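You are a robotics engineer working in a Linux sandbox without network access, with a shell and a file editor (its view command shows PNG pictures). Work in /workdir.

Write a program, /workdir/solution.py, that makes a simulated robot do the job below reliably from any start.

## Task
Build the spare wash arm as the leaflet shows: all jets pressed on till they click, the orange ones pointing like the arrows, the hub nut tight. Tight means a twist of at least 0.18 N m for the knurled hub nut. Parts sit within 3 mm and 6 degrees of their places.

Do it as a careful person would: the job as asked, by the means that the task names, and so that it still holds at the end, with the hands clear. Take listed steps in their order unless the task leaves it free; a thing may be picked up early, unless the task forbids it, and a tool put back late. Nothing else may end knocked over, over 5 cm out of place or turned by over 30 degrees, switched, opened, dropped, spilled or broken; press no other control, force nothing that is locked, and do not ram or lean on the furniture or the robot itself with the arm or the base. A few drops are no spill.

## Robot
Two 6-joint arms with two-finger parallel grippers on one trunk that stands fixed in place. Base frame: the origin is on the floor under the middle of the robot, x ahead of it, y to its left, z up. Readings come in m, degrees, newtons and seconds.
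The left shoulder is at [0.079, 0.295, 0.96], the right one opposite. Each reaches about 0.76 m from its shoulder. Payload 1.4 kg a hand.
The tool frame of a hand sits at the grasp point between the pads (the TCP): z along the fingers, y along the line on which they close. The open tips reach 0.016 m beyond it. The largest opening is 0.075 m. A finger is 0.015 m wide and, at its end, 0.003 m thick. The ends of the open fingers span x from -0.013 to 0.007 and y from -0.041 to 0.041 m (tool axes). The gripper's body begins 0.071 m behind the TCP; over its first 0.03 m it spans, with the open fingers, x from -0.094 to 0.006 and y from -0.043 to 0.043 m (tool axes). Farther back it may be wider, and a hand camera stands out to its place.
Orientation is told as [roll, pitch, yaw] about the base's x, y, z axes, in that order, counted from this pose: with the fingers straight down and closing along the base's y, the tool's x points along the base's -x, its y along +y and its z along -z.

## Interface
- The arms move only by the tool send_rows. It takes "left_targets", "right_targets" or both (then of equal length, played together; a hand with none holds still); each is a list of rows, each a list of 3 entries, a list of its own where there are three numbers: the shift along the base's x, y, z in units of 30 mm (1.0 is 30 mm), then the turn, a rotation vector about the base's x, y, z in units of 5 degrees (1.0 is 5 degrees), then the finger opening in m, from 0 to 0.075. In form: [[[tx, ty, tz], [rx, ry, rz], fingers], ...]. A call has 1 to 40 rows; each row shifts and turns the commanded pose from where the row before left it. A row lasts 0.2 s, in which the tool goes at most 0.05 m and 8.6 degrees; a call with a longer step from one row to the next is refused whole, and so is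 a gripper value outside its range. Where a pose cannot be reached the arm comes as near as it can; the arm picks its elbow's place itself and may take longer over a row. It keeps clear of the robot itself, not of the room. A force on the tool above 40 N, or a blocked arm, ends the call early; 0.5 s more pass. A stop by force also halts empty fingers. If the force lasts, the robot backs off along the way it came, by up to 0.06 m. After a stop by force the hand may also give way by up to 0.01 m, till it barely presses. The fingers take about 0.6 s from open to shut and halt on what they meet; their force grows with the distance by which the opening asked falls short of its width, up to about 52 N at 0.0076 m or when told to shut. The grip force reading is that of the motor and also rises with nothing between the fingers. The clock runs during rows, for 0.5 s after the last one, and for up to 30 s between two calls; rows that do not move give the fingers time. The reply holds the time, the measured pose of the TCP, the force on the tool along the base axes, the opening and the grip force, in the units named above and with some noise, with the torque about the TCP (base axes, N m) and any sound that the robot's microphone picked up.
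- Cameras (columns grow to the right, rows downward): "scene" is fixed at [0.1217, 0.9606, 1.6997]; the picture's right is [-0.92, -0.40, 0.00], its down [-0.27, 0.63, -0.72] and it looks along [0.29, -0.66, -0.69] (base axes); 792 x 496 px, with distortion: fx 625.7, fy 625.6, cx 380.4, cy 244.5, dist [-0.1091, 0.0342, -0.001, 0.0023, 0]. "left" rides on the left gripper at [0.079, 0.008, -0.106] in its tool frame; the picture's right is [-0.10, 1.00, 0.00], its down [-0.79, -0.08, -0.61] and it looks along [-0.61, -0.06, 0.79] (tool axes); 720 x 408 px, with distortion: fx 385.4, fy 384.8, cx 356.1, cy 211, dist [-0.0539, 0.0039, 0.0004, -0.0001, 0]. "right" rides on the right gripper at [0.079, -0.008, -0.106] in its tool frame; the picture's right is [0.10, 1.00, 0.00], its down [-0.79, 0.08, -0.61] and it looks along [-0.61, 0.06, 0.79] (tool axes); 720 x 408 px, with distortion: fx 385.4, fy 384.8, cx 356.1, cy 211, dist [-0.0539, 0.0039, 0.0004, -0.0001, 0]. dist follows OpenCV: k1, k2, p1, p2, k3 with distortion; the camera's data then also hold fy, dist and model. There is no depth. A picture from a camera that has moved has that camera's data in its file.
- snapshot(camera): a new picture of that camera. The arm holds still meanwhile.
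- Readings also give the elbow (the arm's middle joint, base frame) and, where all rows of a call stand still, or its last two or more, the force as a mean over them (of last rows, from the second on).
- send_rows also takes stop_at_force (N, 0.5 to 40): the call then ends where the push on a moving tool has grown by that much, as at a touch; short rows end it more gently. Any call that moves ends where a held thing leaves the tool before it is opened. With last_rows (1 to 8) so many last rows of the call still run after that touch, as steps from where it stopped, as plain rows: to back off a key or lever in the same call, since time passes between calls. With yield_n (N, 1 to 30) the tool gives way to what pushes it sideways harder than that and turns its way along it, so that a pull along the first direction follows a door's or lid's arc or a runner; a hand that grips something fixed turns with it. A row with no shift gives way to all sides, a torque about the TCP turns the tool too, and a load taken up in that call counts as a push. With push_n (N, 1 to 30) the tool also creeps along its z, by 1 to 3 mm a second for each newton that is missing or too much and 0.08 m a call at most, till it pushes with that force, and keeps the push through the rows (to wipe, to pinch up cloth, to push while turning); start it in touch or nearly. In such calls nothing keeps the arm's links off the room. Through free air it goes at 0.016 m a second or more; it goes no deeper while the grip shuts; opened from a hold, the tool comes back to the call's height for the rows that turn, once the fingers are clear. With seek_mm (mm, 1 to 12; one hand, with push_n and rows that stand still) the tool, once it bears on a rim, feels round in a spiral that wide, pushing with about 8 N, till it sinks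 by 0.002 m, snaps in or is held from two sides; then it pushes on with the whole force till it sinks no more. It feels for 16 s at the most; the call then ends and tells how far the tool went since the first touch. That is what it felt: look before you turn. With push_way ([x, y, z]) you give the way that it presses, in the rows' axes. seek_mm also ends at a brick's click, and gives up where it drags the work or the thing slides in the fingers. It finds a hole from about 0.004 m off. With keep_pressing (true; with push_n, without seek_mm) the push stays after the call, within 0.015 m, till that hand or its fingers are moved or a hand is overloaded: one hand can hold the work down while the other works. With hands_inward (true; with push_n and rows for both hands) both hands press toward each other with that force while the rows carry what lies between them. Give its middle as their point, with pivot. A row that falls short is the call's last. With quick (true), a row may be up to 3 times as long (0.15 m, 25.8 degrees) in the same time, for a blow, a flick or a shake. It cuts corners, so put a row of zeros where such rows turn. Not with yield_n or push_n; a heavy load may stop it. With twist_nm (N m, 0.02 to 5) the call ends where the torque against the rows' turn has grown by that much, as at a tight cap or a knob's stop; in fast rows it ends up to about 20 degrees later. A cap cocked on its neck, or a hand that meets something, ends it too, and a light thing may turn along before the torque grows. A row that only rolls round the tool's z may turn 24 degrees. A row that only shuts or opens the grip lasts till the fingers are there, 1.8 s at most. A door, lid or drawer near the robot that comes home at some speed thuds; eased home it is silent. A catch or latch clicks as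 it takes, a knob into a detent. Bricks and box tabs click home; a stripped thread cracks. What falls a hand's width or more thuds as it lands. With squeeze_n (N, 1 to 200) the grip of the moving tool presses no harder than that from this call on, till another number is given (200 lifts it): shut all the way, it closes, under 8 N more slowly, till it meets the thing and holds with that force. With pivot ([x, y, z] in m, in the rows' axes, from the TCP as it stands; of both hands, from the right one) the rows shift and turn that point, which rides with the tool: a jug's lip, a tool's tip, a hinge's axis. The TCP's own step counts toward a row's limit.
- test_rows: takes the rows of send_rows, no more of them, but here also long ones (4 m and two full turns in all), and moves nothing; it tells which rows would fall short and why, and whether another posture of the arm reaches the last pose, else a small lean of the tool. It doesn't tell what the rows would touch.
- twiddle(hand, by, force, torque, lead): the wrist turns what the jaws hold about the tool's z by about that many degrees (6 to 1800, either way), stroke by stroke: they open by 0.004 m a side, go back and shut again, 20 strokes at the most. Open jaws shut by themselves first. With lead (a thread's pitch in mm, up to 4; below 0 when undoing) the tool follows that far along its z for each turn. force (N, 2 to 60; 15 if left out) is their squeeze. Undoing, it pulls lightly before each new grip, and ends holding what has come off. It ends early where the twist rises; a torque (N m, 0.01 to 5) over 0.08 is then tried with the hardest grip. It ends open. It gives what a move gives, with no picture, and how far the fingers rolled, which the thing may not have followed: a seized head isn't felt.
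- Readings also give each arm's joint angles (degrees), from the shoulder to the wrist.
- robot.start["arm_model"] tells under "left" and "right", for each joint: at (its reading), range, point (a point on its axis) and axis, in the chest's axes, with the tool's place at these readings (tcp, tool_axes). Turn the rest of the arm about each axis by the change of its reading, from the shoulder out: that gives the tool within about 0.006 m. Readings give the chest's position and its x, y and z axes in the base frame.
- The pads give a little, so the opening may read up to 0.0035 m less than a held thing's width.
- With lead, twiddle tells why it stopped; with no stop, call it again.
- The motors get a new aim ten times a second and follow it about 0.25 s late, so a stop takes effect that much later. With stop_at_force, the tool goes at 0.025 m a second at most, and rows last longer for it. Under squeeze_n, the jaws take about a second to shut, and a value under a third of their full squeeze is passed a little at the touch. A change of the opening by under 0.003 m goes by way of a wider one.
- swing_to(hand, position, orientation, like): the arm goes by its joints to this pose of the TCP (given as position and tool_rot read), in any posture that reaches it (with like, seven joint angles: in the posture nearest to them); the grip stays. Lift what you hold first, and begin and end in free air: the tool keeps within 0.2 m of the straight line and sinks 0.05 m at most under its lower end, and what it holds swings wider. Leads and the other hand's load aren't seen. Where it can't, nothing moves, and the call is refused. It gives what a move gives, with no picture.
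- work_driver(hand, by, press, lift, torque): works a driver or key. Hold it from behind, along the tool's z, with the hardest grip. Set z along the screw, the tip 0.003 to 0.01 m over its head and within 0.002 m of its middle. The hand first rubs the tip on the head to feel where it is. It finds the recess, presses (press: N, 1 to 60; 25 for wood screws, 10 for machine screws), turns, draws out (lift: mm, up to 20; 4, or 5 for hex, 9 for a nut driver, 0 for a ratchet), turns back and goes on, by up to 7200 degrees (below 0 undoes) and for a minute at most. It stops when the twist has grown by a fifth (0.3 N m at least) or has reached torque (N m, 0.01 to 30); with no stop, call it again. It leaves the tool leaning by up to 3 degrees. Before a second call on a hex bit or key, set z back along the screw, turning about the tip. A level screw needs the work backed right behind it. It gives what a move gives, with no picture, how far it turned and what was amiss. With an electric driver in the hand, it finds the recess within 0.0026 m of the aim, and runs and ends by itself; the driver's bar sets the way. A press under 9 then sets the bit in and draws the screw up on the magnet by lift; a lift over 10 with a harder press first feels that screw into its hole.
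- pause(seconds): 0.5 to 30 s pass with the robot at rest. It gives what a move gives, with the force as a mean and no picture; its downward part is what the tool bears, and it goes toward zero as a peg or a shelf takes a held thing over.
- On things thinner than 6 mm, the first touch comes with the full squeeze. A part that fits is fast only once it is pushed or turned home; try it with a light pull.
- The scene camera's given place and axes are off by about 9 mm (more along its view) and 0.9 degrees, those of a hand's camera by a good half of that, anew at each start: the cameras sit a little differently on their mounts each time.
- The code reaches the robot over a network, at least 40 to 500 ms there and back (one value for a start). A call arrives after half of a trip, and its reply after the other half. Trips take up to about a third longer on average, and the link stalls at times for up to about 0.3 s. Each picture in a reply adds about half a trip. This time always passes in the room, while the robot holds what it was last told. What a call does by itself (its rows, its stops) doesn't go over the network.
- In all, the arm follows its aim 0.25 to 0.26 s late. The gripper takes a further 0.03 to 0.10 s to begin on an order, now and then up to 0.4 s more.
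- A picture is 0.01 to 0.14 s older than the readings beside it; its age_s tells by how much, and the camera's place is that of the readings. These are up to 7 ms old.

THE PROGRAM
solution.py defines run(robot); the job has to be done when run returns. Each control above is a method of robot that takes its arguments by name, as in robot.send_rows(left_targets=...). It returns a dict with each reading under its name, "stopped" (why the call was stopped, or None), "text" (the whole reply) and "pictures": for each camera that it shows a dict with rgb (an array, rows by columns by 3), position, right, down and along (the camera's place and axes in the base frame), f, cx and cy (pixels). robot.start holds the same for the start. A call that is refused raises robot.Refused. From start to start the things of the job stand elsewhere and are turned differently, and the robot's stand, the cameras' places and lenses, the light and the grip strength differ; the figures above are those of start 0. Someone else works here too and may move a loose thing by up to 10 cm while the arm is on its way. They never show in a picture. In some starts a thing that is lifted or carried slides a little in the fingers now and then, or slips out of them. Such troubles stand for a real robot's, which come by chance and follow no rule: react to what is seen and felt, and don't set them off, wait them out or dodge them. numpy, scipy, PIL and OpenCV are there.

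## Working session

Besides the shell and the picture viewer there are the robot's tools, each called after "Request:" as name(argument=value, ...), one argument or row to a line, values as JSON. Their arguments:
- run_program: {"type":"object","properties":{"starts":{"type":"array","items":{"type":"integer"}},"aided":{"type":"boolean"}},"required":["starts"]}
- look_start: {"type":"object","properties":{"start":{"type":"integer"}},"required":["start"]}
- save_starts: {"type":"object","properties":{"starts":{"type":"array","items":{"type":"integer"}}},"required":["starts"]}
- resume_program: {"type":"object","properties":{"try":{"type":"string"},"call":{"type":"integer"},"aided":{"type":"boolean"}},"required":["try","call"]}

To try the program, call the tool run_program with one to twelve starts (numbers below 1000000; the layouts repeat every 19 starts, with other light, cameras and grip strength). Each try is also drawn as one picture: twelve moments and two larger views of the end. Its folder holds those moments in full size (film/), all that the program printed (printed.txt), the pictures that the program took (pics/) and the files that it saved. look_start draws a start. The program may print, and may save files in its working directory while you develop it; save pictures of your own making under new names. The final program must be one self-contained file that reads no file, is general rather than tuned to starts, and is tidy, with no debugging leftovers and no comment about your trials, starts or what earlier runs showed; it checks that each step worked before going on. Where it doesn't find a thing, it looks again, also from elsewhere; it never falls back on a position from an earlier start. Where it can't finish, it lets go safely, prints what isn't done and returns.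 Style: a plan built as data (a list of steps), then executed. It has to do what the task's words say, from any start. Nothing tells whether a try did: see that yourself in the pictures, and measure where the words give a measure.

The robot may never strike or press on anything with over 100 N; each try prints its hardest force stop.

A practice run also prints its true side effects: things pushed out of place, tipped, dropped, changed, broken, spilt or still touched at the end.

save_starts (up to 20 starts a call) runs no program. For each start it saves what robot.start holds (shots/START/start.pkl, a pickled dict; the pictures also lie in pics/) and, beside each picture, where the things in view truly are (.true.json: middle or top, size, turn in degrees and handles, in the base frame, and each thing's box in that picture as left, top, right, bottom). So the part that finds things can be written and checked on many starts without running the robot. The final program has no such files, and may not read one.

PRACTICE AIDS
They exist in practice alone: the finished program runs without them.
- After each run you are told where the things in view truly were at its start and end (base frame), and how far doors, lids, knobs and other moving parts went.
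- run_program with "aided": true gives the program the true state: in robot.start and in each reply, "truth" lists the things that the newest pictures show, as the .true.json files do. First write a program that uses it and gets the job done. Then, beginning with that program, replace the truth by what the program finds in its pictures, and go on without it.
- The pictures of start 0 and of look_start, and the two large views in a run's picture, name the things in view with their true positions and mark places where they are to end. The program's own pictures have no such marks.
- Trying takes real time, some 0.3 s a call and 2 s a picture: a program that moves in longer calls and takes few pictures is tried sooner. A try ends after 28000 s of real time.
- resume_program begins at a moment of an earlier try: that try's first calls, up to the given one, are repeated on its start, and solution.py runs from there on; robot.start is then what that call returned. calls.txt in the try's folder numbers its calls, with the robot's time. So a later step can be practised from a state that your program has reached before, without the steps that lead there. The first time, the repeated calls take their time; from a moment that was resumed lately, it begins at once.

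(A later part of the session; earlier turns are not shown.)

```bash
cd /workdir/dev; cat p9a_main.py p4_arm.py p5_belief.py; cat harness.py smoke.py sub.py
```

```text
# ---------------------------------------------------------------- the plan

Step = namedtuple("Step", "name action arguments", defaults=((),))
TRIES = 8


def make_plan(bench):
    """The leaflet's steps in their order, with what has to come before them."""
    plan = [Step(f"look round with the {hand.side} hand", survey, (hand,)) for hand in bench.hands]
    plan.append(Step("bring the pegs within reach", reach_pegs))
    for kind, pegs in ((ROUND_JET, INNER_PEGS), (DRIVE_JET, OUTER_PEGS)):
        plan += [Step(f"press on {kind.name} {number}", fit_part, (kind, along, DECK)) for number, along in enumerate(pegs, 1)]
    plan.append(Step("bring the hub within reach", reach_hub))
    height = DECK
    for kind in (SLIP_RING, COLLAR, SEAL, NUT):
        plan.append(Step(f"put on the {kind.name}", fit_part, (kind, 0.0, height)))
        height += kind.height
    plan.append(Step("tighten the hub nut", tighten, (height - NUT.height,)))
    plan.append(Step("take the hands away", clear_hands))
    return plan


def attempt(robot, action, *arguments):
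    """Tells whether an action went through."""
    try:
        action(*arguments)
    except (Trouble, robot.Refused) as trouble:
        print(f"  {trouble}")
        return False
    return True


def carry_out(robot, bench, step):
    for number in range(TRIES):
        bench.retrying = number > 0
        if attempt(robot, step.action, bench, *step.arguments):
            return True
        for _ in range(3):
            if attempt(robot, recover, bench):
                break
    return False


def run(robot):
    bench = Bench(robot)
    plan = make_plan(bench)
    for number, step in enumerate(plan):
        print(step.name)
        if not carry_out(robot, bench, step):
            attempt(robot, clear_hands, bench)
            print("Not done: " + "; ".join(step.name for step in plan[number:]))
            return
    print("The wash arm is built.")


# ---------------------------------------------------------------- the arm's geometry

FINGERS_DOWN = np.diag([-1.0, 1.0, -1.0])
LEAST_FOLD = np.radians(24)  # an elbow straighter than this follows its command badly


def turns(axis, angles):
    """Rotations about one axis, one for each angle."""
    cross = np.cross(np.eye(3), axis)
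    angles = np.asarray(angles, float)[..., None, None]
    return np.eye(3) + np.sin(angles) * cross + (1 - np.cos(angles)) * (cross @ cross)


def tool_axes(yaw, tilt):
    """Fingers down, leaned forward about their closing line by tilt, then turned by yaw."""
    return turns(UP, yaw) @ turns((0, -1, 0), tilt) @ FINGERS_DOWN


def read_pose(reply, side):
    roll, pitch, yaw = np.radians(reply[side + "_tool_rot"])
    return pose(reply[side + "_position"], rot((0, 0, yaw)) @ rot((0, pitch, 0)) @ rot((roll, 0, 0)) @ FINGERS_DOWN)


def angle_about(axis, start, end):
    return np.arctan2(np.cross(start, end) @ axis, np.sum(start * end, axis=-1) - (start @ axis) * (end @ axis))


class Linkage:
    """An arm that swivels, bends at three parallel joints, and has a crossed pair of joints at its wrist."""

    def __init__(self, start, side):
        model = start["arm_model"][side]
        chest = np.array(start["chest position"])
        real = [i for i, axis in enumerate(model["axis"]) if any(axis)]
        self.rest, self.limits = np.radians(model["at"])[real], np.radians(model["range"])[real]
        self.axes, self.points = unit(np.array(model["axis"], float)[real]), np.array(model["point"])[real] + chest
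        self.tool = pose(np.array(model["tcp"]) + chest, cv2.Rodrigues(cv2.Rodrigues(np.array(model["tool_axes"]).T)[0])[0])
        self.foot, self.outward = self.points[0], np.cross(self.axes[1], UP)
        self.wrist = self.points[5] + self.axes[5] * ((self.points[4] - self.points[5]) @ self.axes[5])
        in_plane = (np.vstack([self.points[1:4], self.wrist]) - self.foot) @ (self.outward + 1j * UP)
        self.shoulder, (self.upper, self.lower, self.hand) = in_plane[0], np.diff(in_plane)
        self.limits[2, 0] = self.rest[2] + np.angle(self.lower / self.upper) + LEAST_FOLD

    def forward(self, joints):
        """The tool's pose, and for each joint the tool's step (in its own axes) per radian."""
        chain, twists = np.eye(4), []
        for axis, point, angle in zip(self.axes, self.points, joints - self.rest):
            now = chain[:3, :3] @ axis
            twists.append(np.r_[np.cross(apply(chain, point), now), now])
            turn = rot(axis * angle)
            chain = chain @ pose(point - turn @ point, turn)
        tool = chain @ self.tool
        return tool, carry_spread(tool) @ np.array(twists).T

    def inverse(self, tools):
        """The joints for any number of tool poses; beyond the reach the elbow comes out bent the wrong way."""
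        axes = self.axes
        wrist = tools[..., :3, :3] @ apply(inv(self.tool), self.wrist) + tools[..., :3, 3] - self.foot
        swivel = angle_about(UP, self.outward, wrist)
        whole = turns(UP, -swivel) @ tools[..., :3, :3] @ self.tool[:3, :3].T
        bend = angle_about(axes[1], axes[5], whole @ axes[5])
        whole = turns(axes[1], -bend) @ whole
        sway = angle_about(axes[4], axes[5], whole @ axes[5])
        roll = angle_about(axes[5], axes[4], turns(axes[4], -sway) @ whole @ axes[4])
        span = np.hypot(wrist[..., 0], wrist[..., 1]) + 1j * wrist[..., 2] - self.hand * np.exp(-1j * bend) - self.shoulder
        upper, lower = abs(self.upper), abs(self.lower)
        cosine = (np.abs(span) ** 2 - upper ** 2 - lower ** 2) / (2 * upper * lower)
        fold = np.arccos(np.clip(cosine, -1, 1)) - np.maximum(cosine - 1, 0)
        first = wrap(np.angle(self.upper) - np.angle(span) + np.angle(upper + lower * np.exp(-1j * fold)))
        second = fold + np.angle(self.lower / self.upper)
        joints = self.rest + np.stack([swivel * axes[0, 2], first, second, bend - first - second, sway, roll], axis=-1)
        joints[..., 5] = wrap(joints[..., 5])
        return joints

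    def room(self, joints):
        """How far each posture is from the nearest limit."""
        return np.minimum(joints - self.limits[:, 0], self.limits[:, 1] - joints).min(axis=-1)


# ---------------------------------------------------------------- where the hands, the board and the wash arm truly are

class Belief:
    """A Kalman filter over the errors of both arms' readings and the places of the board and the wash arm.

    An arm's numbers: joint offsets, backlash, sag under its weight, joint errors that fade as it moves on,
    and a last small step of the tool.
    """

    SLOTS = {"left": np.arange(0, 27), "right": np.arange(27, 54), "board": np.arange(54, 58), "wash": np.array([58, 59, 56, 60])}
    ARM_GUESS = np.radians([0] * 6 + [-0.17, -0.04, 0, 0, -0.08, -0.04] + [-0.5, 0, -0.4] + [0] * 12)
    ARM_DOUBT = np.r_[np.radians([1.8] * 6 + [0.07] * 6 + [0.4] * 3 + [0.07] * 6), [0.001] * 3, np.radians([0.3] * 3)]
    FADING, BACKLASH, PIXEL_TRUST = np.arange(15, 21), np.radians(0.17), 0.1

    def __init__(self, linkages):
        self.linkages = linkages
        self.mean = np.r_[self.ARM_GUESS, self.ARM_GUESS, np.zeros(7)]
        self.covariance = np.diag(np.r_[self.ARM_DOUBT, self.ARM_DOUBT, np.zeros(7)] ** 2)
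        self.joints = {side: linkage.rest for side, linkage in linkages.items()}
        self.play = {side: np.zeros(6) for side in linkages}

    def moved(self, side, joints):
        change = joints - self.joints[side]
        self.joints[side], self.play[side] = joints, np.clip(self.play[side] + change / self.BACKLASH, -1, 1)
        kept, slots = np.exp(-np.abs(change).max() / np.radians(10)), self.SLOTS[side][self.FADING]
        self.mean[slots] *= kept
        self.covariance[slots] *= kept
        self.covariance[:, slots] *= kept
        self.covariance[slots, slots] += (1 - kept ** 2) * self.ARM_DOUBT[self.FADING] ** 2

    def joint_errors(self, side, joints, play):
        """The matrix that turns an arm's numbers into its joints' errors."""
        tool, twists = self.linkages[side].forward(joints)
        levers = tool[2, :3] @ twists[:3] / 0.3
        return np.hstack([np.eye(6), np.diag(play), np.diag(levers)[:, 1:4], np.eye(6)])

    def tool(self, side, mean=None):
        """The tool's true pose, and its step for a change of each number."""
        numbers = (self.mean if mean is None else mean)[self.SLOTS[side]]
        errors = self.joint_errors(side, self.joints[side], self.play[side])
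        tool, twists = self.linkages[side].forward(self.joints[side] + errors @ numbers[:21])
        slopes = np.zeros((6, len(self.mean)))
        slopes[:, self.SLOTS[side]] = np.hstack([twists @ errors, np.eye(6)])
        return tool @ nudge(numbers[21:]), slopes

    def true_joints(self, side, tools):
        return self.linkages[side].inverse(tools @ inv(nudge(self.mean[self.SLOTS[side][21:]])))

    def tool_at(self, side, true_joints):
        return self.linkages[side].forward(true_joints)[0] @ nudge(self.mean[self.SLOTS[side][21:]])

    def offsets(self, side):
        """How far the joints truly stand beyond their readings, about."""
        return self.joint_errors(side, self.joints[side], np.zeros(6)) @ self.mean[self.SLOTS[side][:21]]

    def readings_for(self, side, tools):
        """The joint readings along a path of true tool poses that starts where the arm stands."""
        numbers, before, play, path = self.mean[self.SLOTS[side][:21]], self.joints[side], self.play[side], []
        for true in self.true_joints(side, np.array(tools)):
            joints = true - self.joint_errors(side, true, play) @ numbers
            play = np.clip(play + (joints - before) / (2 * self.BACKLASH), -1, 1)
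            before = true - self.joint_errors(side, joints, play) @ numbers
            path.append(before)

    def thing(self, name, mean=None):
        """The pose of the board or the wash arm, and its step for a change of each number."""
        place = flat_pose(*(self.mean if mean is None else mean)[self.SLOTS[name]])
        slopes = np.zeros((6, len(self.mean)))
        slopes[:3, self.SLOTS[name][:3]], slopes[5, self.SLOTS[name][3]] = place[:3, :3].T, 1
        return place, slopes

    def put(self, name, x, y, yaw):
        self.mean[self.SLOTS[name][[0, 1, 3]]] = x, y, yaw

    def loosen(self, name, shift, turn_degrees, height=0.0):
        slots = self.SLOTS[name]
        self.covariance[slots, slots] += np.array([shift, shift, height, np.radians(turn_degrees)]) ** 2

    def expect(self, side, mount, name, mean=None):
        """Where a hand's camera should see a thing, and that place's step for a change of each number."""
        (tool, tool_slopes), (thing, thing_slopes) = self.tool(side, mean), self.thing(name, mean)
        return inv(tool @ mount) @ thing, thing_slopes - carry_spread(inv(tool) @ thing) @ tool_slopes

    def learn(self, side, mount, name, fit):
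        information, mean = self.PIXEL_TRUST * fit.information, self.mean
        for _ in range(3):
            place, slopes = self.expect(side, mount, name, mean)
            gain = self.covariance @ slopes.T @ np.linalg.inv(np.eye(6) + information @ slopes @ self.covariance @ slopes.T)
            mean = self.mean + gain @ (information @ (gap(place, fit.place) + slopes @ (mean - self.mean)) + self.PIXEL_TRUST * fit.tug)
        covariance = self.covariance - gain @ information @ slopes @ self.covariance
        self.mean, self.covariance = mean, (covariance + covariance.T) / 2
exec(open('/workdir/dev/load.py').read())
import traceback
_run=run;LOG=open('log.txt','w');G={}
def log(*a,**k): print(*a,file=LOG,flush=True,**k)
class Spy:
    def __init__(s,robot): s.robot=robot;s.start=robot.start;s.Refused=robot.Refused;s.T=[];s.n=0;s.pics=0;s.t=0
    def __getattr__(s,name):
        f=getattr(s.robot,name)
        def g(**k):
            r=f(**k);s.n+=1;s.t=r.get('time_s',s.t)
            if name=='snapshot': s.T=r.get('truth') or [];s.pics+=1
            ex=[l for l in r['text'].split('\n') if l and not l.startswith(('left_','right_','chest','time_s','truth')) and 'joints allow' not in l]
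            if ex and name!='snapshot': log('      >',s.n,' | '.join(ex)[:300])
            return r
        return g
MM=np.r_[[1e3]*3,[57.3]*3]
def overlay(tag):
    b,h,p=G['bench'],G.get('hand'),G.get('pic')
    if p is None: return
    c=p.clear.copy();p.clear[:]=1;im=draw(p,b.model('wash'),inv(p.camera)@b.wash,2);draw(p,board_edges,inv(p.camera)@b.board,2,im)
    for q in b.parts(): draw(p,partial(part_edges,q.kind),inv(p.camera)@q.place,2,im,(255,255,0))
    if G.get('load'): draw(p,partial(part_edges,G['load'].kind),inv(h.mount)@G['load'].place,2,im,(0,255,0))
    p.clear=c;cv2.imwrite(f'o{G["spy"].n:04d}_{tag}.jpg',im)
def wrapf(owner,name,before=None,after=None):
    f=owner[name] if isinstance(owner,dict) else getattr(owner,name)
    def g(*a,**k):
        before and before(*a,**k);r=f(*a,**k);after and after(r,*a,**k);return r
    owner.__setitem__(name,g) if isinstance(owner,dict) else setattr(owner,name,g)
_g=globals()
def pp(part): return f'{part.kind.name} {part.stance} {part.score:.2f} {part.place[:3,3]*1e3} h{np.degrees(heading_of(part.place)):.0f}'
def ax(a): return f'y{np.degrees(tool_yaw(a)):.0f} t{np.degrees(np.arcsin(-a[2,0])):.0f}'
def tr(kind,near=None):
    T=G['spy'].T;W=[t for t in T if 'wash arm' in t['name']];out=[]
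    for t in T:
        if W and kind.name.split()[-1] in t['name'] and kind.name.split()[0] in t['name']:
            c=apply(inv(flat_pose(*W[0]['centre'][:2],0.748,np.radians(W[0]['yaw']))),t['centre'])
            if abs(c[1])<0.02 and abs(c[0])<0.2: out.append(f"[{c[0]*1e3:.1f} {c[1]*1e3:.1f} {c[2]*1e3:.0f}] y{t['yaw']-W[0]['yaw']:.0f} T{t['tilt']}")
    return out
ST=open('states.pkl','wb')
def keep(**k): pickle.dump(k,ST);ST.flush()
def after_look(r,b,h):
    G.update(pic=r,hand=h,load=h.load);s=G['spy'];keep(what='look',n=s.n,k=s.pics,side=h.side,state=G['before'],truth=s.T,caller=[f.name for f in traceback.extract_stack() if f.name not in('g','<lambda>','after_look')][-3:])
    f=G.get('fitting')
    if f and h.load and f.hand is h and np.linalg.norm(f.offset()[:2])<0.02: log('      look',s.n,f.offset()*MM,'true',[t for t in tr(f.kind) if abs(float(t[1:].split()[0])-f.seat[0,3]*1e3)<15])
wrapf(Bench,'look',lambda b,h:G.update(before=dump(b)),after_look)
wrapf(Fitting,'__init__',after=lambda r,f,*a:G.update(fitting=f))
def after_send(r,h,*a,**k):
    f=G.get('fitting')
    if f and h.load and f.hand is h and np.linalg.norm(f.offset()[:2])<0.02: log('        ',G['spy'].n,[x.name for x in traceback.extract_stack() if x.name in('trim','line','lean_on','relax','go')],f.offset()*MM,'F',np.array(h.reply[h.side+'_ft_force']))
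wrapf(Hand,'send',after=after_send)
JL=open('joints.pkl','wb')
def b_send(h,aims,**k): G['js']=dict(side=h.side,before=h.joints.copy(),aim0=h.linkage.inverse(h.aim),aims=h.linkage.inverse(np.array(aims)),opt=k,caller=[x.name for x in traceback.extract_stack() if x.name not in('g','<lambda>','b_send')][-4:],load=h.load and h.load.kind.name)
def a_send(r,h,aims,**k):
    pickle.dump(dict(G['js'],n=G['spy'].n,whole=r,after=h.joints.copy(),F=h.reply[h.side+'_ft_force'],T=h.reply[h.side+'_wrist_torque'],target=G.pop('target',None)),JL);JL.flush()
    if 'stroke' in G['js']['caller'] or 'wind_up' in G['js']['caller']: log('      st',G['spy'].n,G['js']['caller'][-1],'push',h.push,'twist',h.twist,'roll',round(np.degrees(h.joints[5]),1),'aim',round(np.degrees(h.linkage.inverse(h.aim)[5]),1))
wrapf(Hand,'send',b_send,a_send)
wrapf(Hand,'lead',lambda h,path,free=True:G.update(target=(np.array(path[-1]),free)))
wrapf(Bench,'fit',after=lambda r,b,h,p,n:r.support<0.75 and r.count>25 and log('      fit',G['spy'].n,n,round(r.support,2),r.count,round(r.strain,1)))
wrapf(Bench,'inspect',after=lambda r,b,p,k,s,*a:log('    inspect',G['spy'].n,k.name,None if r is None else r*MM,round(s[2,3]*1e3,1),tr(k)))
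wrapf(_g,'pick',lambda b,m,p:log('  pick',G['spy'].n,m.hand.side,pp(p),f'cost {m.cost:.1f}',ax(m.tool),'->',ax(m.end_axes),m.spot is not None and m.spot*1e3),lambda r,b,m,p:log('    width',m.hand.width))
wrapf(_g,'settle',after=lambda r,*a,**k:r>0.0016 and log('    settle',round(r*1e3,1)))
wrapf(_g,'slide_wash',lambda b,s:log('  slide',G['spy'].n,b.wash[:3,3]*1e3,'->',s[:3,3]*1e3),lambda r,b,s:log('    now',gap(s,b.wash)*MM))
wrapf(_g,'look_at',lambda b,h,p,*a:log('    look_at',h.side,p*1e3))
wrapf(_g,'tell_ends',after=lambda r,b,p:log('    ends',G['spy'].n,pp(p),'->',pp(r)))
wrapf(Fitting,'line_up',after=lambda r,f,**k:log('    lined',G['spy'].n,f.offset()*MM,'inhand',gap(f.hand.load.grasped,f.hand.load.place)*MM))
wrapf(Fitting,'press',after=lambda r,f,*a:log('    pressed',r,(f.hand.tool@f.hand.load.place-f.bench.wash@f.seat)[:3,3]*1e3,ax(f.hand.tool),round(f.offset()[5]*57.3,1),'F',f.hand.push))
wrapf(_g,'wind_up',after=lambda r,*a:log('    wind',r))
_attempt=attempt
def attempt(robot,action,*a):
    try: action(*a)
    except (Trouble,robot.Refused) as e:
        log('  TROUBLE',G['spy'].n,e);print(G['spy'].n,e);overlay('trouble');return False
    return True
wrapf(_g,'carry_out',lambda r,b,s:(G.update(bench=b,fitting=None),keep(what='step',n=G['spy'].n,name=s.name,state=dump(b)),log(f'{s.name} [{G["spy"].n} calls {G["spy"].t:.0f}s cpu {time.process_time():.0f}]')),lambda r,ro,b,s:'look' in s.name and log(*[pp(p) for p in b.parts()],sep='\n'))
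def run(robot):
    G['spy']=spy=Spy(robot);t0=time.time();first=None;opt=eval(open('/workdir/dev/options.py').read())
    if robot.start['time_s']>1:
        R=records(glob.glob(f"/workdir/runs/{opt['resume'][0]}_*")[0]);r=[r for r in R if r['what']=='step' and r['n']==opt['resume'][1]][-1]
        spy.start=R[0]['start'];spy.n=r['n'];first=r['name']
    keep(what='start',start=spy.start,resumed=bool(first));bench=Bench(spy);plan=make_plan(bench)
    if first: restore(bench,r['state']);plan=plan[[s.name for s in plan].index(first):]
    for step in plan[:opt.get('steps',99)]:
        if not carry_out(spy,bench,step): print('NOT DONE',step.name);break
    print('end',spy.n,'calls',spy.pics,'pics',round(time.time()-t0),'s real',round(time.process_time()),'cpu; votes',round(bench.arrow_votes))
# replays a recorded run's pictures against a kinematic stand-in, to catch crashes before a real try
import runpy,os,sys,pickle,glob,json,cv2,numpy as np
os.makedirs('/tmp/smoke',exist_ok=True);os.chdir('/tmp/smoke')
exec(open('/workdir/dev/load.py').read())
d='/workdir/runs/018_start4';start=records(d)[0]['start']
class R:
    Refused=type('Refused',(Exception,),{});n=0
    def __init__(s): s.start=start
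    def send_rows(s,**k):
        s.n+=1
        if s.n>6: print('smoke ok',flush=True);os._exit(0)
        return dict(start,stopped=None,text='')
    def snapshot(s,camera): return dict(start,text='')
runpy.run_path('/workdir/solution.py')['run'](R())
def sub(f,a,b,n=1):
    f='/workdir/dev/'+f;s=open(f).read();assert a in s,(f,a);assert n==0 or s.count(a)==1,(f,a,s.count(a));open(f,'w').write(s.replace(a,b))
```

```bash
cd /workdir/dev; cat p7_bench.py p8a_choices.py
```

```text
# ---------------------------------------------------------------- finding the board and the wash arm

def top_view(picture, plane, xs, ys):
    """The colours on a grid in a plane, where they are in view, and each cell's place."""
    points = apply(plane, np.stack(np.meshgrid(xs, ys, 0, indexing="ij"), axis=-1)[:, :, 0])
    seen = apply(inv(picture.camera), points.reshape(-1, 3))
    pixels = picture.project(seen)
    shown = picture.shows(pixels) & (seen[:, 2] > 0.05)
    return picture.colours(pixels.reshape(points.shape[:2] + (2,))), shown.reshape(points.shape[:2]), points


def match_shape(likeness, points, corners):
    """The place and yaw at which a flat shape covers the most of a top view's likeness."""
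    cell = points[1, 0, 0] - points[0, 0, 0]
    half, found = int(np.linalg.norm(corners, axis=1).max() / cell) + 1, []
    for yaw in np.radians(np.arange(-180, 0, 3)):
        shape = np.zeros((2 * half + 1,) * 2, np.float32)
        turned = corners @ rot((0, 0, yaw))[:2, :2].T / cell + half
        cv2.fillConvexPoly(shape, np.rint(turned[:, ::-1]).astype(np.int32), 1)
        cover = cv2.filter2D(likeness.astype(np.float32), -1, shape, borderType=cv2.BORDER_CONSTANT) / shape.sum()
        _, score, _, (column, row) = cv2.minMaxLoc(cover)
        found.append((score, *points[row, column, :2], yaw))
    return max(found)


class Bench:
    """What is known of the things on the table."""

    def __init__(self, robot):
        self.belief = Belief({side: Linkage(robot.start, side) for side in ("left", "right")})
        self.hands = [Hand(robot, side, self.belief) for side in ("left", "right")]
        self.belief.mean[Belief.SLOTS["board"][2]] = TABLE_HEIGHT
        self.belief.loosen("board", 0, 0, height=0.02)
        self.found, self.arrow_votes, self.mounted, self.loose = set(), 0.0, [], []
        self.missing, self.retrying = dict.fromkeys(STOCK, 0), False

    @property
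    def board(self):
        return self.belief.thing("board")[0]

    @property
    def wash(self):
        return self.belief.thing("wash")[0]

    @property
    def sense(self):
        return 1 if self.arrow_votes >= 0 else -1

    @property
    def clicked(self):
        return any(hand.snaps for hand in self.hands)

    def nearest_hand(self, point):
        return min(self.hands, key=lambda hand: np.linalg.norm((point - hand.linkage.foot)[:2]))

    def model(self, name):
        return board_edges if name == "board" else partial(wash_edges, sense=self.sense, mounted=self.mounted)

    def fit(self, hand, picture, name):
        expected, slopes = self.belief.expect(hand.side, hand.mount, name)
        return seek_outline(picture, self.model(name), expected, slopes @ self.belief.covariance @ slopes.T + spread(0.0003, 0.05))

    def accept(self, hand, picture, name, fit):
        self.belief.learn(hand.side, hand.mount, name, fit)
        picture.camera = hand.tool @ hand.mount
        picture.made_out.add(name)

    def follow_up(self, hand, picture, name):
        """Learns from the board or the wash arm, if the picture shows it about where it should be."""
        fit = self.fit(hand, picture, name)
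        if fit.support > (0.62 if fit.strain < 3 else 0.7) and fit.count > 25:
            self.accept(hand, picture, name, fit)
        return name in picture.made_out

    def search(self, hand, picture, name):
        """Looks all over a picture for the board or the wash arm."""
        plane = pose(UP * (self.board[2, 3] + (DECK / 2 if name == "wash" else 0)))
        colours, shown, points = top_view(picture, plane, np.arange(0.15, 1.0, 0.005), np.arange(-0.65, 0.65, 0.005))
        red, green, blue = np.moveaxis(colours + 4, -1, 0)
        greenness = 2 * green / (red + blue)
        if name == "board":
            likeness, corners = np.where((greenness > 1.12) & (green > red), 1, -0.4), BOARD_CORNERS
        else:
            on_board = np.all(np.abs(apply(inv(self.board), points)[..., :2]) < BOARD_HALF, axis=-1)
            likeness, corners = np.where((greenness < 1.12) & (blue > 0.8 * red), on_board, -1), WASH_CORNERS
        score, x, y, yaw = match_shape(likeness * shown, points, corners)
        kept = self.belief.mean.copy(), self.belief.covariance.copy()
        self.belief.loosen(name, 0.02, 3)
        fits = []
        for way in (yaw, yaw + np.pi)[:2 if self.mounted else 1]:
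            self.belief.put(name, x, y, way)
            fits.append((self.fit(hand, picture, name), way))
        fit, way = max(fits, key=lambda item: item[0].support)
        if score > 0.15 and fit.support > 0.75 and fit.count > 90:
            self.belief.put(name, x, y, way)
            self.accept(hand, picture, name, fit)
            self.found.add(name)
        else:
            self.belief.mean, self.belief.covariance = kept

    def height_at(self, points, margin=0.0):
        """The height of the table, the board or the wash arm's deck under some points."""
        along, across = np.abs(apply(inv(self.wash), points)[..., :2]).T
        on_deck = (along < 0.2 + margin) & (across < blade_width(along) + margin)
        return np.where(on_deck, self.board[2, 3] + DECK, ground(self.board, points, margin))

    def parts(self, kind=None):
        """The loose parts, with their places in the base's axes."""
        return [part._replace(place=self.board @ part.place) for part in self.loose if kind in (None, part.kind)]

    def forget(self, part):
        """Drops the loose parts that are noted where this one lies."""
        middle = middle_of(part.kind, inv(self.board) @ part.place)
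        self.loose = [other for other in self.loose if np.linalg.norm((middle_of(other.kind, other.place) - middle)[:2]) >
                      0.7 * (part.kind.radius + other.kind.radius)]

    def note(self, part):
        """Notes a loose part, in place of the least sure of its kind where there would be too many."""
        self.forget(part)
        same = [other for other in self.loose if other.kind is part.kind]
        if same and len(same) >= self.wanted(part.kind):
            weakest = min(same, key=lambda other: other.score)
            if part.score < min(weakest.score, 0.7):
                return
            self.loose = [other for other in self.loose if other is not weakest]
        self.loose.append(part._replace(place=inv(self.board) @ part.place))

    def wanted(self, kind):
        return STOCK[kind] - sum(other is kind for other, _ in self.mounted)

    def take_stock(self, picture, on_deck=False):
        """Brings the list of loose parts up to date with a picture."""
        for hull in wash_hulls(self.mounted)[int(on_deck):]:
            picture.cover(apply(inv(picture.camera) @ self.wash, hull), 1)
        eye, plane = picture.camera[:3, 3], shifted(self.board, UP * 0.008)
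        colours, shown, points = top_view(picture, plane, np.arange(-0.55, 0.55, CELL), np.arange(-0.25, 0.22, CELL))
        shown &= unit(eye - points)[..., 2] > 0.6
        if not shown.any():
            return
        window = np.ix_(*(np.convolve(shown.any(axis=axis), np.ones(19), "same") > 0 for axis in (1, 0)))

        def apart(part, point):
            middle = middle_of(part.kind, part.place)
            return np.linalg.norm(eye + (middle - eye) * (point[2] - eye[2]) / (middle[2] - eye[2]) - point)

        def in_plain_view(part):
            pixels = picture.project(apply(inv(picture.camera) @ part.place, part_hull(part.kind)))
            return picture.shows(pixels, 12).all() and unit(eye - part.place[:3, 3])[2] > 0.7

        for kind in filter(self.wanted, STOCK):
            spots = blobs((colours[window], shown[window], points[window]), kind)[:STOCK[kind] + 2]
            for part in filter(in_plain_view, self.parts(kind)):
                if not any(apart(part, spot) < 0.012 for spot in spots):
                    self.forget(part)
            for spot in spots:
                near = [part for part in self.parts() if apart(part, spot) < (0.008 if part.kind is kind else part.kind.radius + 0.005)]
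                surest = max([part.score for part in near], default=0)
                if surest < 0.72 and not any(part.kind.bore and not kind.bore for part in near):
                    sighting = make_out(picture, kind, spot, self.height_at)
                    if sighting and sighting.score > surest:
                        self.note(sighting)

    def read_arrows(self, picture):
        """Adds up on which side the arrows' heads show."""
        for x in (-ARROW_X, ARROW_X):
            wings = [(x + across, -np.sign(x) * sense * 0.0032, DECK) for sense in (1, -1) for across in (-0.0048, 0.0048)]
            pixels = picture.project(apply(inv(picture.camera) @ self.wash, wings))
            if picture.shows(pixels).all():
                self.arrow_votes += channels(picture.colours(pixels)) @ TONES["orange"] @ (1, 1, -1, -1)

    def look(self, hand):
        """Takes a picture and learns from the held part, the board and the wash arm in it."""
        picture = hand.picture()
        for hull in finger_hulls(hand.width):
            picture.cover(apply(inv(hand.mount), hull))
        picture.camera, picture.made_out = hand.tool @ hand.mount, set()
        if hand.load:
            if hand.find_load(picture):
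                picture.made_out.add("load")
            picture.cover(apply(inv(hand.mount) @ hand.load.place, part_hull(hand.load.kind)))
        self.belief.loosen("wash", 0.0002, 0.06)
        for name in ("board", "wash"):
            if name in self.found:
                self.follow_up(hand, picture, name)
            elif name == "board" or "board" in self.found:
                self.search(hand, picture, name)
        if "wash" in picture.made_out:
            self.read_arrows(picture)
        return picture

    def watch(self, hand):
        """Looks where the wash arm must show."""
        picture = self.look(hand)
        if "wash" not in picture.made_out:
            self.belief.loosen("wash", 0.008, 3)
            if not self.follow_up(hand, picture, "wash"):
                self.found.discard("wash")
                raise Trouble("the wash arm is not where it was")
        return picture

    def inspect(self, picture, kind, seat, looseness=1):
        """The step from a seat to the part that is seen on it; None if there is none."""
        expected, picture = inv(picture.camera) @ self.wash @ seat, deepcopy(picture)
        if kind.bore and seat[2, 3] + kind.height < HUB_TOP:
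            picture.cover(apply(expected, np.vstack([circle(HUB_RADIUS, 12)[0] + UP * z for z in (kind.height, HUB_TOP - seat[2, 3])])))
        doubt = spread((0.0008 * looseness,) * 2 + (0.004,), (looseness ** 2,) * 2 + (8 if kind is DRIVE_JET else 0.1,))
        fit = seek_outline(picture, partial(part_edges, kind), expected, doubt)
        enough = 0.5 if looks_right(picture, kind, fit.place, 3) else 0.58
        return gap(expected, fit.place) if fit.support > enough and fit.strain < 4 else None


# ---------------------------------------------------------------- choosing grasps, resting spots and the wash arm's station

NEVER = 1000.0
STANDOFF = 0.07

# Tool poses, finger openings and costs, for each of YAWS (counted from the part's heading) and each of TILTS.
Grasps = namedtuple("Grasps", "tools openings cost")
# A grasp that was chosen, and the tool's axes and the spot at which the part is to be let go.
Move = namedtuple("Move", "cost hand tool opening end_axes spot", defaults=(None,))


def heading_of(place):
    """The way that a part's top points if it leans, else the way of its own x."""
    return np.arctan2(place[1, 2], place[0, 2]) if abs(place[2, 2]) < 0.99 else yaw_of(place)


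def tool_yaw(axes):
    return np.arctan2(-axes[0, 1], axes[1, 1])


def grasp_poses(kind, middles, axes, upright=True):
    """The tool poses with these axes that hold a part low between the fingertips."""
    sine = -axes[..., 2, 0]
    across = 0.006 * sine - 0.001
    corner = np.maximum((FINGER_PAD[0, 0] - across) * sine, (FINGER_PAD[1, 0] - across) * sine)
    rise = (0.0008 if kind.bore else 0.004) + corner - (kind.height / 2 if upright else kind.radius)
    return poses(axes, middles + rise[..., None] * UP - across[..., None] * axes[..., 0] - TIP * axes[..., 2])


def backed_off(tools):
    return poses(tools[..., :3, :3], tools[..., :3, 3] - STANDOFF * tools[..., :3, 2])


def reach_cost(hand, tools):
    joints = hand.joints_for(tools)
    cramped = np.maximum(1 - hand.linkage.room(joints) / 0.25, 0)
    return NEVER * (shortfall(hand, tools) > 0) + 3 * cramped ** 2 + 4 * tools[..., 2, 0] ** 2 + 0.3 * joints[..., 5] ** 2


def grasp_table(hand, room, kind, place, hover=0.025):
    """All ways to hold a part at a place."""
    tools = grasp_poses(kind, middle_of(kind, place), turns(UP, heading_of(place)) @ AXES, abs(place[2, 2]) > 0.7)
    hull = apply(place, part_hull(kind)) - tools[..., None, :3, 3]
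    openings = np.minimum(2 * np.abs(hull @ tools[..., :3, 1:2]).max(axis=(-1, -2)) + 0.014, WIDEST)
    skew = np.abs(tools[..., :3, 1] @ place[:3, 2])
    cost = reach_cost(hand, tools) + 8 * skew + NEVER * (skew > 0.4)
    for tried in hand.tried:
        cost += 3 * (np.linalg.norm(tools[..., :3, 3] - tried[:3, 3], axis=-1) < 0.02) * (np.sum(tools[..., :3, :3] * tried[:3, :3], axis=(-1, -2)) > 2.8)
    for other in (backed_off(tools), poses(tools[..., :3, :3], tools[..., :3, 3] + UP * hover)):
        cost += NEVER * (shortfall(hand, other) > 0.02)
    some = cost < NEVER
    if some.any():
        floor, rest = room.clearance(tools[some], hand_points(openings[some]))
        floor = np.minimum(floor, room.clearance(tools[some], hand_points(2 * kind.radius))[0])
        lift = np.maximum(0.0005 - floor, 0)
        tools[some, 2, 3] += lift
        cost[some] += 4 * np.maximum(1 - rest / 0.012, 0) ** 2 + NEVER * (rest < 0.002)
        cost[some] += 10 * lift / kind.height + NEVER * (lift > 0.55 * kind.height)
    return Grasps(tools, openings, cost)


def best_of(costs):
    return np.unravel_index(np.argmin(costs), costs.shape)


def nozzle_cost(kind):
    """A drive jet goes on only with its nozzle standing out between the fingers."""
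    return NEVER * (np.abs(np.sin(YAWS)) > 0.1)[:, None] * (kind is DRIVE_JET)


def seat_table(hand, room, kind, seat):
    """For each way of holding a part, the cost of bringing it to a seat, and the tool's axes there."""
    tools, _, cost = grasp_table(hand, room, kind, seat, hover=0.07 if kind.bore else 0.04)
    axes = tools[..., :3, :3]
    if kind is DRIVE_JET:
        return cost + nozzle_cost(kind), axes
    each = cost.argmin(axis=0), np.arange(len(TILTS))
    return np.broadcast_to(cost[each], cost.shape), np.broadcast_to(axes[each], axes.shape)


def direct_move(bench, part, seat):
    """The best way to take a part straight to its seat."""
    room, moves = room_on(bench, but=part), []
    for hand in bench.hands:
        tools, openings, cost = grasp_table(hand, room, part.kind, part.place)
        seat_cost, axes = seat_table(hand, room, part.kind, seat)
        cost = cost + seat_cost + NEVER * (part.stance != "flat") + 0.5 * hand.parked
        best = best_of(cost)
        moves.append(Move(cost[best], hand, tools[best], openings[best], axes[best]))
    return min(moves, key=lambda move: move.cost)


def free_spots(room, kind, reserved=()):
    """Level spots on the board or the table with room for a part, and what speaks against each."""
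    radius = 0.02 if kind is DRIVE_JET else kind.radius
    across = np.arange(radius + 0.012 - BOARD_HALF[1], 0.12, 0.02)
    local = np.stack(np.meshgrid(np.arange(-0.42, 0.43, 0.02), across, 0), axis=-1).reshape(-1, 3)
    spots = apply(room.board, local)
    spots[:, 2] = ground(room.board, spots)
    level = ground(room.board, spots, radius + 0.025) == ground(room.board, spots, -radius - 0.01)
    posts = np.vstack([room.posts, np.reshape(reserved, (-1, 4))])
    space = (np.linalg.norm(spots[:, None, :2] - posts[:, :2], axis=-1) - posts[:, 2]).min(axis=1) - radius
    cost = 4 * np.maximum(1 - space / 0.04, 0) ** 2 + 30 * np.maximum(-0.12 - local[:, 1], 0) + 0.5 * (np.abs(local[:, 0]) > BOARD_HALF[0])
    return spots[level & (space > 0.015)], cost[level & (space > 0.015)]


def spot_table(hand, kind, spots):
    """The cost of holding a part at each spot, for each of YAWS and TILTS."""
    cost = np.full((len(spots),) + AXES.shape[:2], NEVER)
    near = np.linalg.norm((spots - hand.linkage.foot)[:, :2], axis=1) < 0.6
    tools = grasp_poses(kind, spots[near, None, None] + UP * kind.height / 2, AXES)
    cost[near] = reach_cost(hand, tools) + NEVER * (shortfall(hand, backed_off(tools)) > 0.02) + NEVER * (TILTS > 0.62)
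    return cost


def onward_costs(spot_tables, held_costs):
    """For each spot and each heading of a part there, the least cost of what is next done with it."""
    return np.min([(np.roll(table, -turn, axis=1) + costs[turn]).min(axis=2)
                   for table, costs in zip(spot_tables, held_costs) for turn in range(len(YAWS))], axis=0)


def rest_pose(kind, held, axes, spot):
    """The tool pose with these axes that brings a held part down on a spot."""
    place = pose(matrix=axes) @ held
    return pose(spot + UP * half_height(kind, place) - middle_of(kind, place), axes)


def is_clear(hand, room, tool, opening):
    floor, rest = room.clearance(tool[None], hand_points(opening))
    return floor[0] > -0.003 and rest[0] > 0.006 and shortfall(hand, tool) < 0.02


def relay_move(bench, part, seat, reserved=()):
    """The best way to set a part down elsewhere: upright if it can be, and so that it goes on to its seat from there."""
    kind, room = part.kind, room_on(bench, but=part)
    spots, spot_cost = free_spots(room, kind, reserved)
    tables = [spot_table(hand, kind, spots) for hand in bench.hands]
    detour = 25 + 30 * np.linalg.norm(spots - seat[:3, 3], axis=1)[:, None]
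    when_upright = np.minimum(onward_costs(tables, [seat_table(hand, Room(room.board, []), kind, seat)[0] for hand in bench.hands]), detour)
    rightable = ((np.cos(YAWS) < -0.999)[:, None] & (TILTS > 0.5)) | ((np.cos(YAWS) > 0.999)[:, None] & (TILTS < -0.5))
    when_lying = 45 + np.minimum(onward_costs(tables, [NEVER * ~rightable] * 2), detour)
    yaws, options = np.arange(len(YAWS)), []
    for hand, table in zip(bench.hands, tables):
        grasps = grasp_table(hand, room, kind, part.place)
        pinch = 4.0 * (np.abs(grasps.tools[..., :3, 1] @ part.place[:3, 0]) > 0.25) * (kind is DRIVE_JET)
        leans = np.arccos(np.clip((part.place[:3, 2] @ grasps.tools[..., :3, :3]) @ AXES[0, :, 2].T, -1, 1))
        for ending, onward in ((6 * leans + NEVER * (leans > 0.62), when_upright), (NEVER * (np.abs(leans - np.pi / 2) > 0.5), when_lying)):
            holding = (grasps.cost + pinch)[..., None] + ending
            for yaw in np.flatnonzero(holding.min(axis=(1, 2)) < NEVER):
                cost = table + holding[yaw].min(axis=0) + (onward[:, yaws - yaw] + spot_cost[:, None])[..., None]
                cost += (3 * np.linalg.norm(spots - part.place[:3, 3], axis=1) + 0.5 * hand.parked)[:, None, None]
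                flat = cost.reshape(len(spots), -1)
                for spot in np.argsort(flat.min(axis=1))[:12]:
                    end = best_of(cost[spot])
                    start = yaw, holding[yaw, :, end[1]].argmin()
                    options.append(Move(cost[spot][end], hand, grasps.tools[start], grasps.openings[start], AXES[end], spots[spot]))
    for move in sorted(options, key=lambda move: move.cost):
        if move.cost < NEVER and is_clear(move.hand, room, rest_pose(kind, inv(move.tool) @ part.place, move.end_axes, move.spot), move.opening):
            return move
    raise Trouble(f"the {kind.name} cannot be reached")


def nearest_rest(bench, hand):
    """The tool's axes and the spot for setting a held part down close by."""
    kind, held, _ = hand.load
    room = room_on(bench)
    spots, spot_cost = free_spots(room, kind)
    leans = np.arccos(np.clip(AXES[0, :, 2] @ held[:3, 2], -1, 1))
    cost = spot_table(hand, kind, spots) + 10 * leans + np.abs(wrap(YAWS - tool_yaw(hand.tool)))[:, None]
    cost += (spot_cost + 10 * np.linalg.norm(spots - hand.tool[:3, 3], axis=1))[:, None, None]
    options = [(AXES[best_of(cost[spot])], spots[spot]) for spot in np.argsort(cost.min(axis=(1, 2)))]
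    return next((option for option in options if is_clear(hand, room, rest_pose(kind, held, *option), hand.width + 0.014)), options[0])


def span(hand, tilt, height):
    """How far from its shoulder a hand works at a height, with the fingers leaned by tilt."""
    distances = np.arange(0.4, 0.75, 0.002)
    tools = poses(tool_axes(0, tilt), hand.linkage.foot * (1, 1, 0) + np.outer(distances, (1, 0, 0)) + UP * height)
    return distances[shortfall(hand, tools) == 0].max(initial=0.4)


def within_reach(bench, washes, points, tilt, margin):
    """For each place of the wash arm, whether all these points of it are in some hand's reach."""
    places = np.asarray(points) @ np.swapaxes(washes[:, :3, :3], 1, 2) + washes[:, None, :3, 3]
    near = [np.linalg.norm((places - hand.linkage.foot)[..., :2], axis=-1) < span(hand, tilt, places[0, 0, 2]) - margin for hand in bench.hands]
    return np.any(near, axis=0).all(axis=1)


def blockers(bench, station):
    """The loose parts in the wash arm's way to a station."""
    way, found = between(bench.wash, station, np.linspace(0, 1, 8)), []
    for part in bench.parts():
        posts = np.array(part_posts(part.kind, part.place))
        along, across = np.abs([apply(inv(wash), posts[:, :3])[:, :2] for wash in way]).T
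        space = (np.maximum(across - blade_width(np.minimum(along, 0.2)), along - 0.2) - posts[:, 2:3]).min(axis=0)
        if space.min() < min(0.014, space[0] - 0.002):
            found.append(part)
    return found


def best_station(bench, points, tilt):
    """A place for the wash arm, along the board, with these points in reach and little in the way."""
    yaw = yaw_of(bench.wash) - wrap(2 * (yaw_of(bench.wash) - yaw_of(bench.board))) / 2
    local = np.stack(np.meshgrid(np.arange(-0.17, 0.171, 0.01), np.arange(-0.145, 0.1, 0.005), 0), axis=-1).reshape(-1, 3)
    stations = poses(rot((0, 0, yaw)), apply(bench.board, local))
    stations = stations[within_reach(bench, stations, points, tilt, 0.008)]
    if not len(stations):
        raise Trouble("no place on the board is near enough")
    cost = 10 * np.linalg.norm(stations[:, :3, 3] - bench.wash[:3, 3], axis=1)
    cost += 15 * np.maximum(np.abs(apply(inv(bench.board), stations[:, :3, 3])[:, 0]) - 0.075, 0)
    return stations[np.argmin(cost + [len(blockers(bench, station)) for station in stations])]
```

```bash
cd /workdir/runs; for d in 030_*; do echo $d $(grep -E "^      st .* (roll|lean_on) " $d/log.txt | tail -n 22 | awk '{printf "%s/%s/%s ", $5,$7,$9}'); done | cut -c1-420; grep -h "pressed" 029_*/log.txt 030_*/log.txt | head -5
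```

```text
030_start191 6.4/0.08/80.3 10.4/0.01/-77.5 7.6/0.03/80.5 8.0/0.01/-77.7 6.0/0.04/80.2 8.7/0.05/-77.6 7.9/0.04/80.8 7.9/-0.01/-78.3 8.1/0.04/79.8 10.6/-0.02/-78.3 7.7/0.09/80.0 10.8/0.02/-76.0 -0.8/-0.01/-5.5 11.1/-0.04/-5.4 6.9/0.1/-5.1 8.3/0.17/-4.5 8.7/0.2/-3.5 8.2/0.26/-2.3 7.5/0.31/-1.3 7.8/0.32/-0.4 7.3/0.43/0.7 7.7/0.44/1.6
030_start193 11.1/0.02/80.6 7.7/0.04/-78.5 8.9/0.09/80.5 9.4/0.06/-77.2 10.0/0.09/81.1 8.1/0.07/-78.1 8.5/0.06/80.3 8.7/0.0/-78.4 0.8/-0.03/-7.9 8.7/0.0/-7.8 10.1/0.05/-7.4 9.0/0.09/-6.1 7.2/0.11/-5.2 7.6/0.19/-4.2 7.9/0.17/-2.8 8.7/0.22/-1.8 9.2/0.19/-0.1 9.8/0.31/0.6 9.4/0.24/2.4 10.3/0.33/3.0 8.6/0.46/4.0 9.6/0.47/5.1
030_start194 10.3/0.05/80.1 12.7/0.04/-78.1 9.5/-0.02/80.6 10.7/0.03/-77.5 8.1/0.0/80.2 7.5/0.04/-78.4 8.3/0.04/80.0 5.9/0.06/-78.3 7.4/-0.04/80.3 7.2/0.09/-78.4 8.3/-0.02/80.3 -0.4/-0.03/12.8 10.0/0.05/12.9 7.6/0.08/12.6 7.9/0.2/11.5 8.6/0.19/10.7 6.9/0.24/9.6 8.4/0.28/8.5 8.7/0.33/7.4 8.7/0.41/6.4 8.8/0.49/5.4 9.3/0.57/4.6
030_start197 7.8/0.0/81.4 10.3/0.05/-76.3 10.0/0.03/82.5 11.6/0.0/-75.8 9.7/0.02/82.6 11.0/0.04/-75.0 9.3/0.04/83.3 7.3/0.05/-76.7 0.0/-0.05/-0.3 10.8/0.04/-0.3 9.4/0.08/-0.2 10.2/0.11/0.4 9.2/0.18/1.4 10.0/0.24/2.5 7.9/0.21/3.8 9.9/0.29/4.9 10.2/0.32/5.8 10.0/0.36/6.8 10.0/0.48/8.0 10.3/0.34/9.7 9.3/0.5/10.3 12.7/0.55/11.1
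030_start202 9.0/0.05/80.5 9.7/0.09/-77.8 10.3/0.02/80.8 12.0/0.05/-76.6 9.4/0.04/79.3 9.7/0.07/-79.2 11.6/0.03/79.1 9.4/0.07/-79.4 8.8/-0.05/79.9 9.9/0.07/-77.8 10.2/-0.01/79.9 -0.4/-0.05/11.9 10.6/0.06/11.9 10.8/0.06/11.7 7.8/0.17/11.0 7.7/0.22/10.1 8.1/0.25/8.9 8.7/0.3/8.0 8.7/0.31/6.9 9.9/0.39/5.9 8.9/0.48/5.0 9.0/0.58/4.0
030_start203 8.3/0.02/76.4 9.0/0.04/-81.6 9.1/-0.03/76.7 7.4/0.06/-81.5 9.2/-0.07/76.6 10.4/0.04/-81.5 10.3/-0.03/76.7 8.7/-0.01/-81.7 11.0/0.0/76.6 12.8/0.05/-81.9 9.4/0.01/76.7 -0.6/-0.03/13.1 10.3/0.1/13.0 8.9/0.08/12.8 7.4/0.16/11.9 9.3/0.18/10.7 8.0/0.21/9.7 7.3/0.33/8.5 8.4/0.4/7.4 8.6/0.4/6.6 7.4/0.48/5.5 8.8/0.49/4.7
030_start204 8.4/0.0/-80.2 6.5/0.05/78.3 12.4/0.02/-80.3 9.2/0.04/78.3 10.1/0.02/-79.0 8.1/0.04/79.6 10.4/-0.03/-80.3 0.5/-0.01/-5.9 8.3/0.0/-5.9 9.1/0.09/-5.7 10.3/0.17/-5.1 10.5/0.17/-3.8 10.3/0.25/-2.9 10.0/0.25/-1.5 9.0/0.31/-0.6 9.4/0.34/0.9 9.2/0.41/1.5 9.3/0.39/2.6 11.6/0.29/4.9 11.0/0.4/5.5 10.3/0.51/6.2 10.5/0.59/7.0
030_start205 9.8/-0.01/80.5 9.7/0.02/-78.0 10.0/-0.05/80.6 8.9/0.02/-77.6 11.1/0.04/80.9 13.9/0.03/-78.0 8.3/-0.01/80.6 7.7/0.01/-77.3 10.9/-0.03/80.7 12.2/0.03/-76.9 9.2/0.04/80.9 1.0/0.01/14.5 10.6/0.04/14.5 10.0/0.11/14.4 8.1/0.18/13.8 7.2/0.19/12.5 7.8/0.23/11.4 6.9/0.23/10.5 8.3/0.33/9.4 7.3/0.38/8.3 10.1/0.47/7.4 11.0/0.52/6.5
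030_start206 7.2/0.0/79.2 8.1/0.03/-78.9 8.5/0.03/77.0 10.0/0.01/-81.7 9.4/-0.05/79.0 7.5/0.04/-79.0 11.9/-0.01/78.8 10.5/0.03/-78.9 11.4/-0.04/79.9 9.7/0.07/-78.3 8.9/-0.04/79.3 -0.2/0.0/15.0 8.9/-0.03/14.9 9.7/0.07/14.6 6.5/0.17/14.1 10.9/0.2/12.8 8.5/0.21/11.8 7.9/0.29/10.7 7.4/0.32/9.8 8.7/0.39/8.8 7.7/0.44/7.7 8.4/0.53/6.7
030_start207 10.7/-0.01/80.4 8.5/0.07/-78.3 11.2/-0.01/81.6 10.9/0.02/-75.8 12.2/0.02/80.3 12.7/0.09/-77.9 10.8/-0.01/80.5 -0.7/0.0/18.6 11.0/0.04/18.5 9.0/0.07/18.4 6.9/0.08/17.3 7.9/0.11/16.0 8.2/0.11/14.7 6.3/0.16/13.5 6.8/0.18/12.5 8.0/0.23/11.3 7.0/0.31/10.1 7.1/0.31/9.1 6.8/0.36/8.1 7.9/0.38/6.8 8.7/0.47/5.8 9.3/0.57/4.8
030_start208 4.4/0.01/-70.5 14.2/0.02/-70.6 13.7/0.16/-70.5 12.6/0.28/-70.2 11.9/0.18/-68.0 11.3/0.08/-66.2 11.6/0.08/-64.9 13.4/0.18/-63.5 11.3/0.07/-61.7 11.8/0.12/-60.6 13.4/0.16/-59.3 11.7/0.09/-57.8 12.8/0.09/-56.0 12.9/0.18/-54.9 12.1/0.1/-53.6 13.0/0.11/-52.5 13.0/0.17/-51.1 12.3/0.17/-49.7 13.2/0.19/-48.4 13.1/0.07/-46.5 12.1/0.14/-45.4 13.6/0.15/-44.0
030_start211 11.9/0.05/-80.9 10.6/0.07/77.5 11.1/0.04/-80.0 10.3/0.04/77.9 11.0/0.03/-78.2 11.0/0.02/80.4 10.0/-0.02/-80.2 0.3/-0.04/-14.1 11.0/0.06/-14.0 9.8/0.14/-13.7 9.9/0.18/-13.2 9.7/0.21/-11.9 7.7/0.25/-10.9 9.5/0.31/-9.8 8.0/0.21/-8.2 8.3/0.31/-7.2 8.0/0.32/-5.8 7.1/0.35/-4.8 6.8/0.26/-2.9 9.6/0.41/-2.5 10.0/0.48/-1.6 9.1/0.59/-0.6
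    pressed True [-0.54  0.14 -0.25] y-12 t20 79.3 F 8.3
    pressed True [-0.37  0.24 -1.58] y-21 t24 80.7 F 8.4
    pressed True [-0.32 -0.42 -1.42] y29 t29 90.3 F 9.3
    pressed True [ 0.62 -0.05 -1.98] y29 t27 90.3 F 8.4
    pressed True [ 0.49 -0.05 -2.01] y-2 t14 -0.5 F 9.0
```

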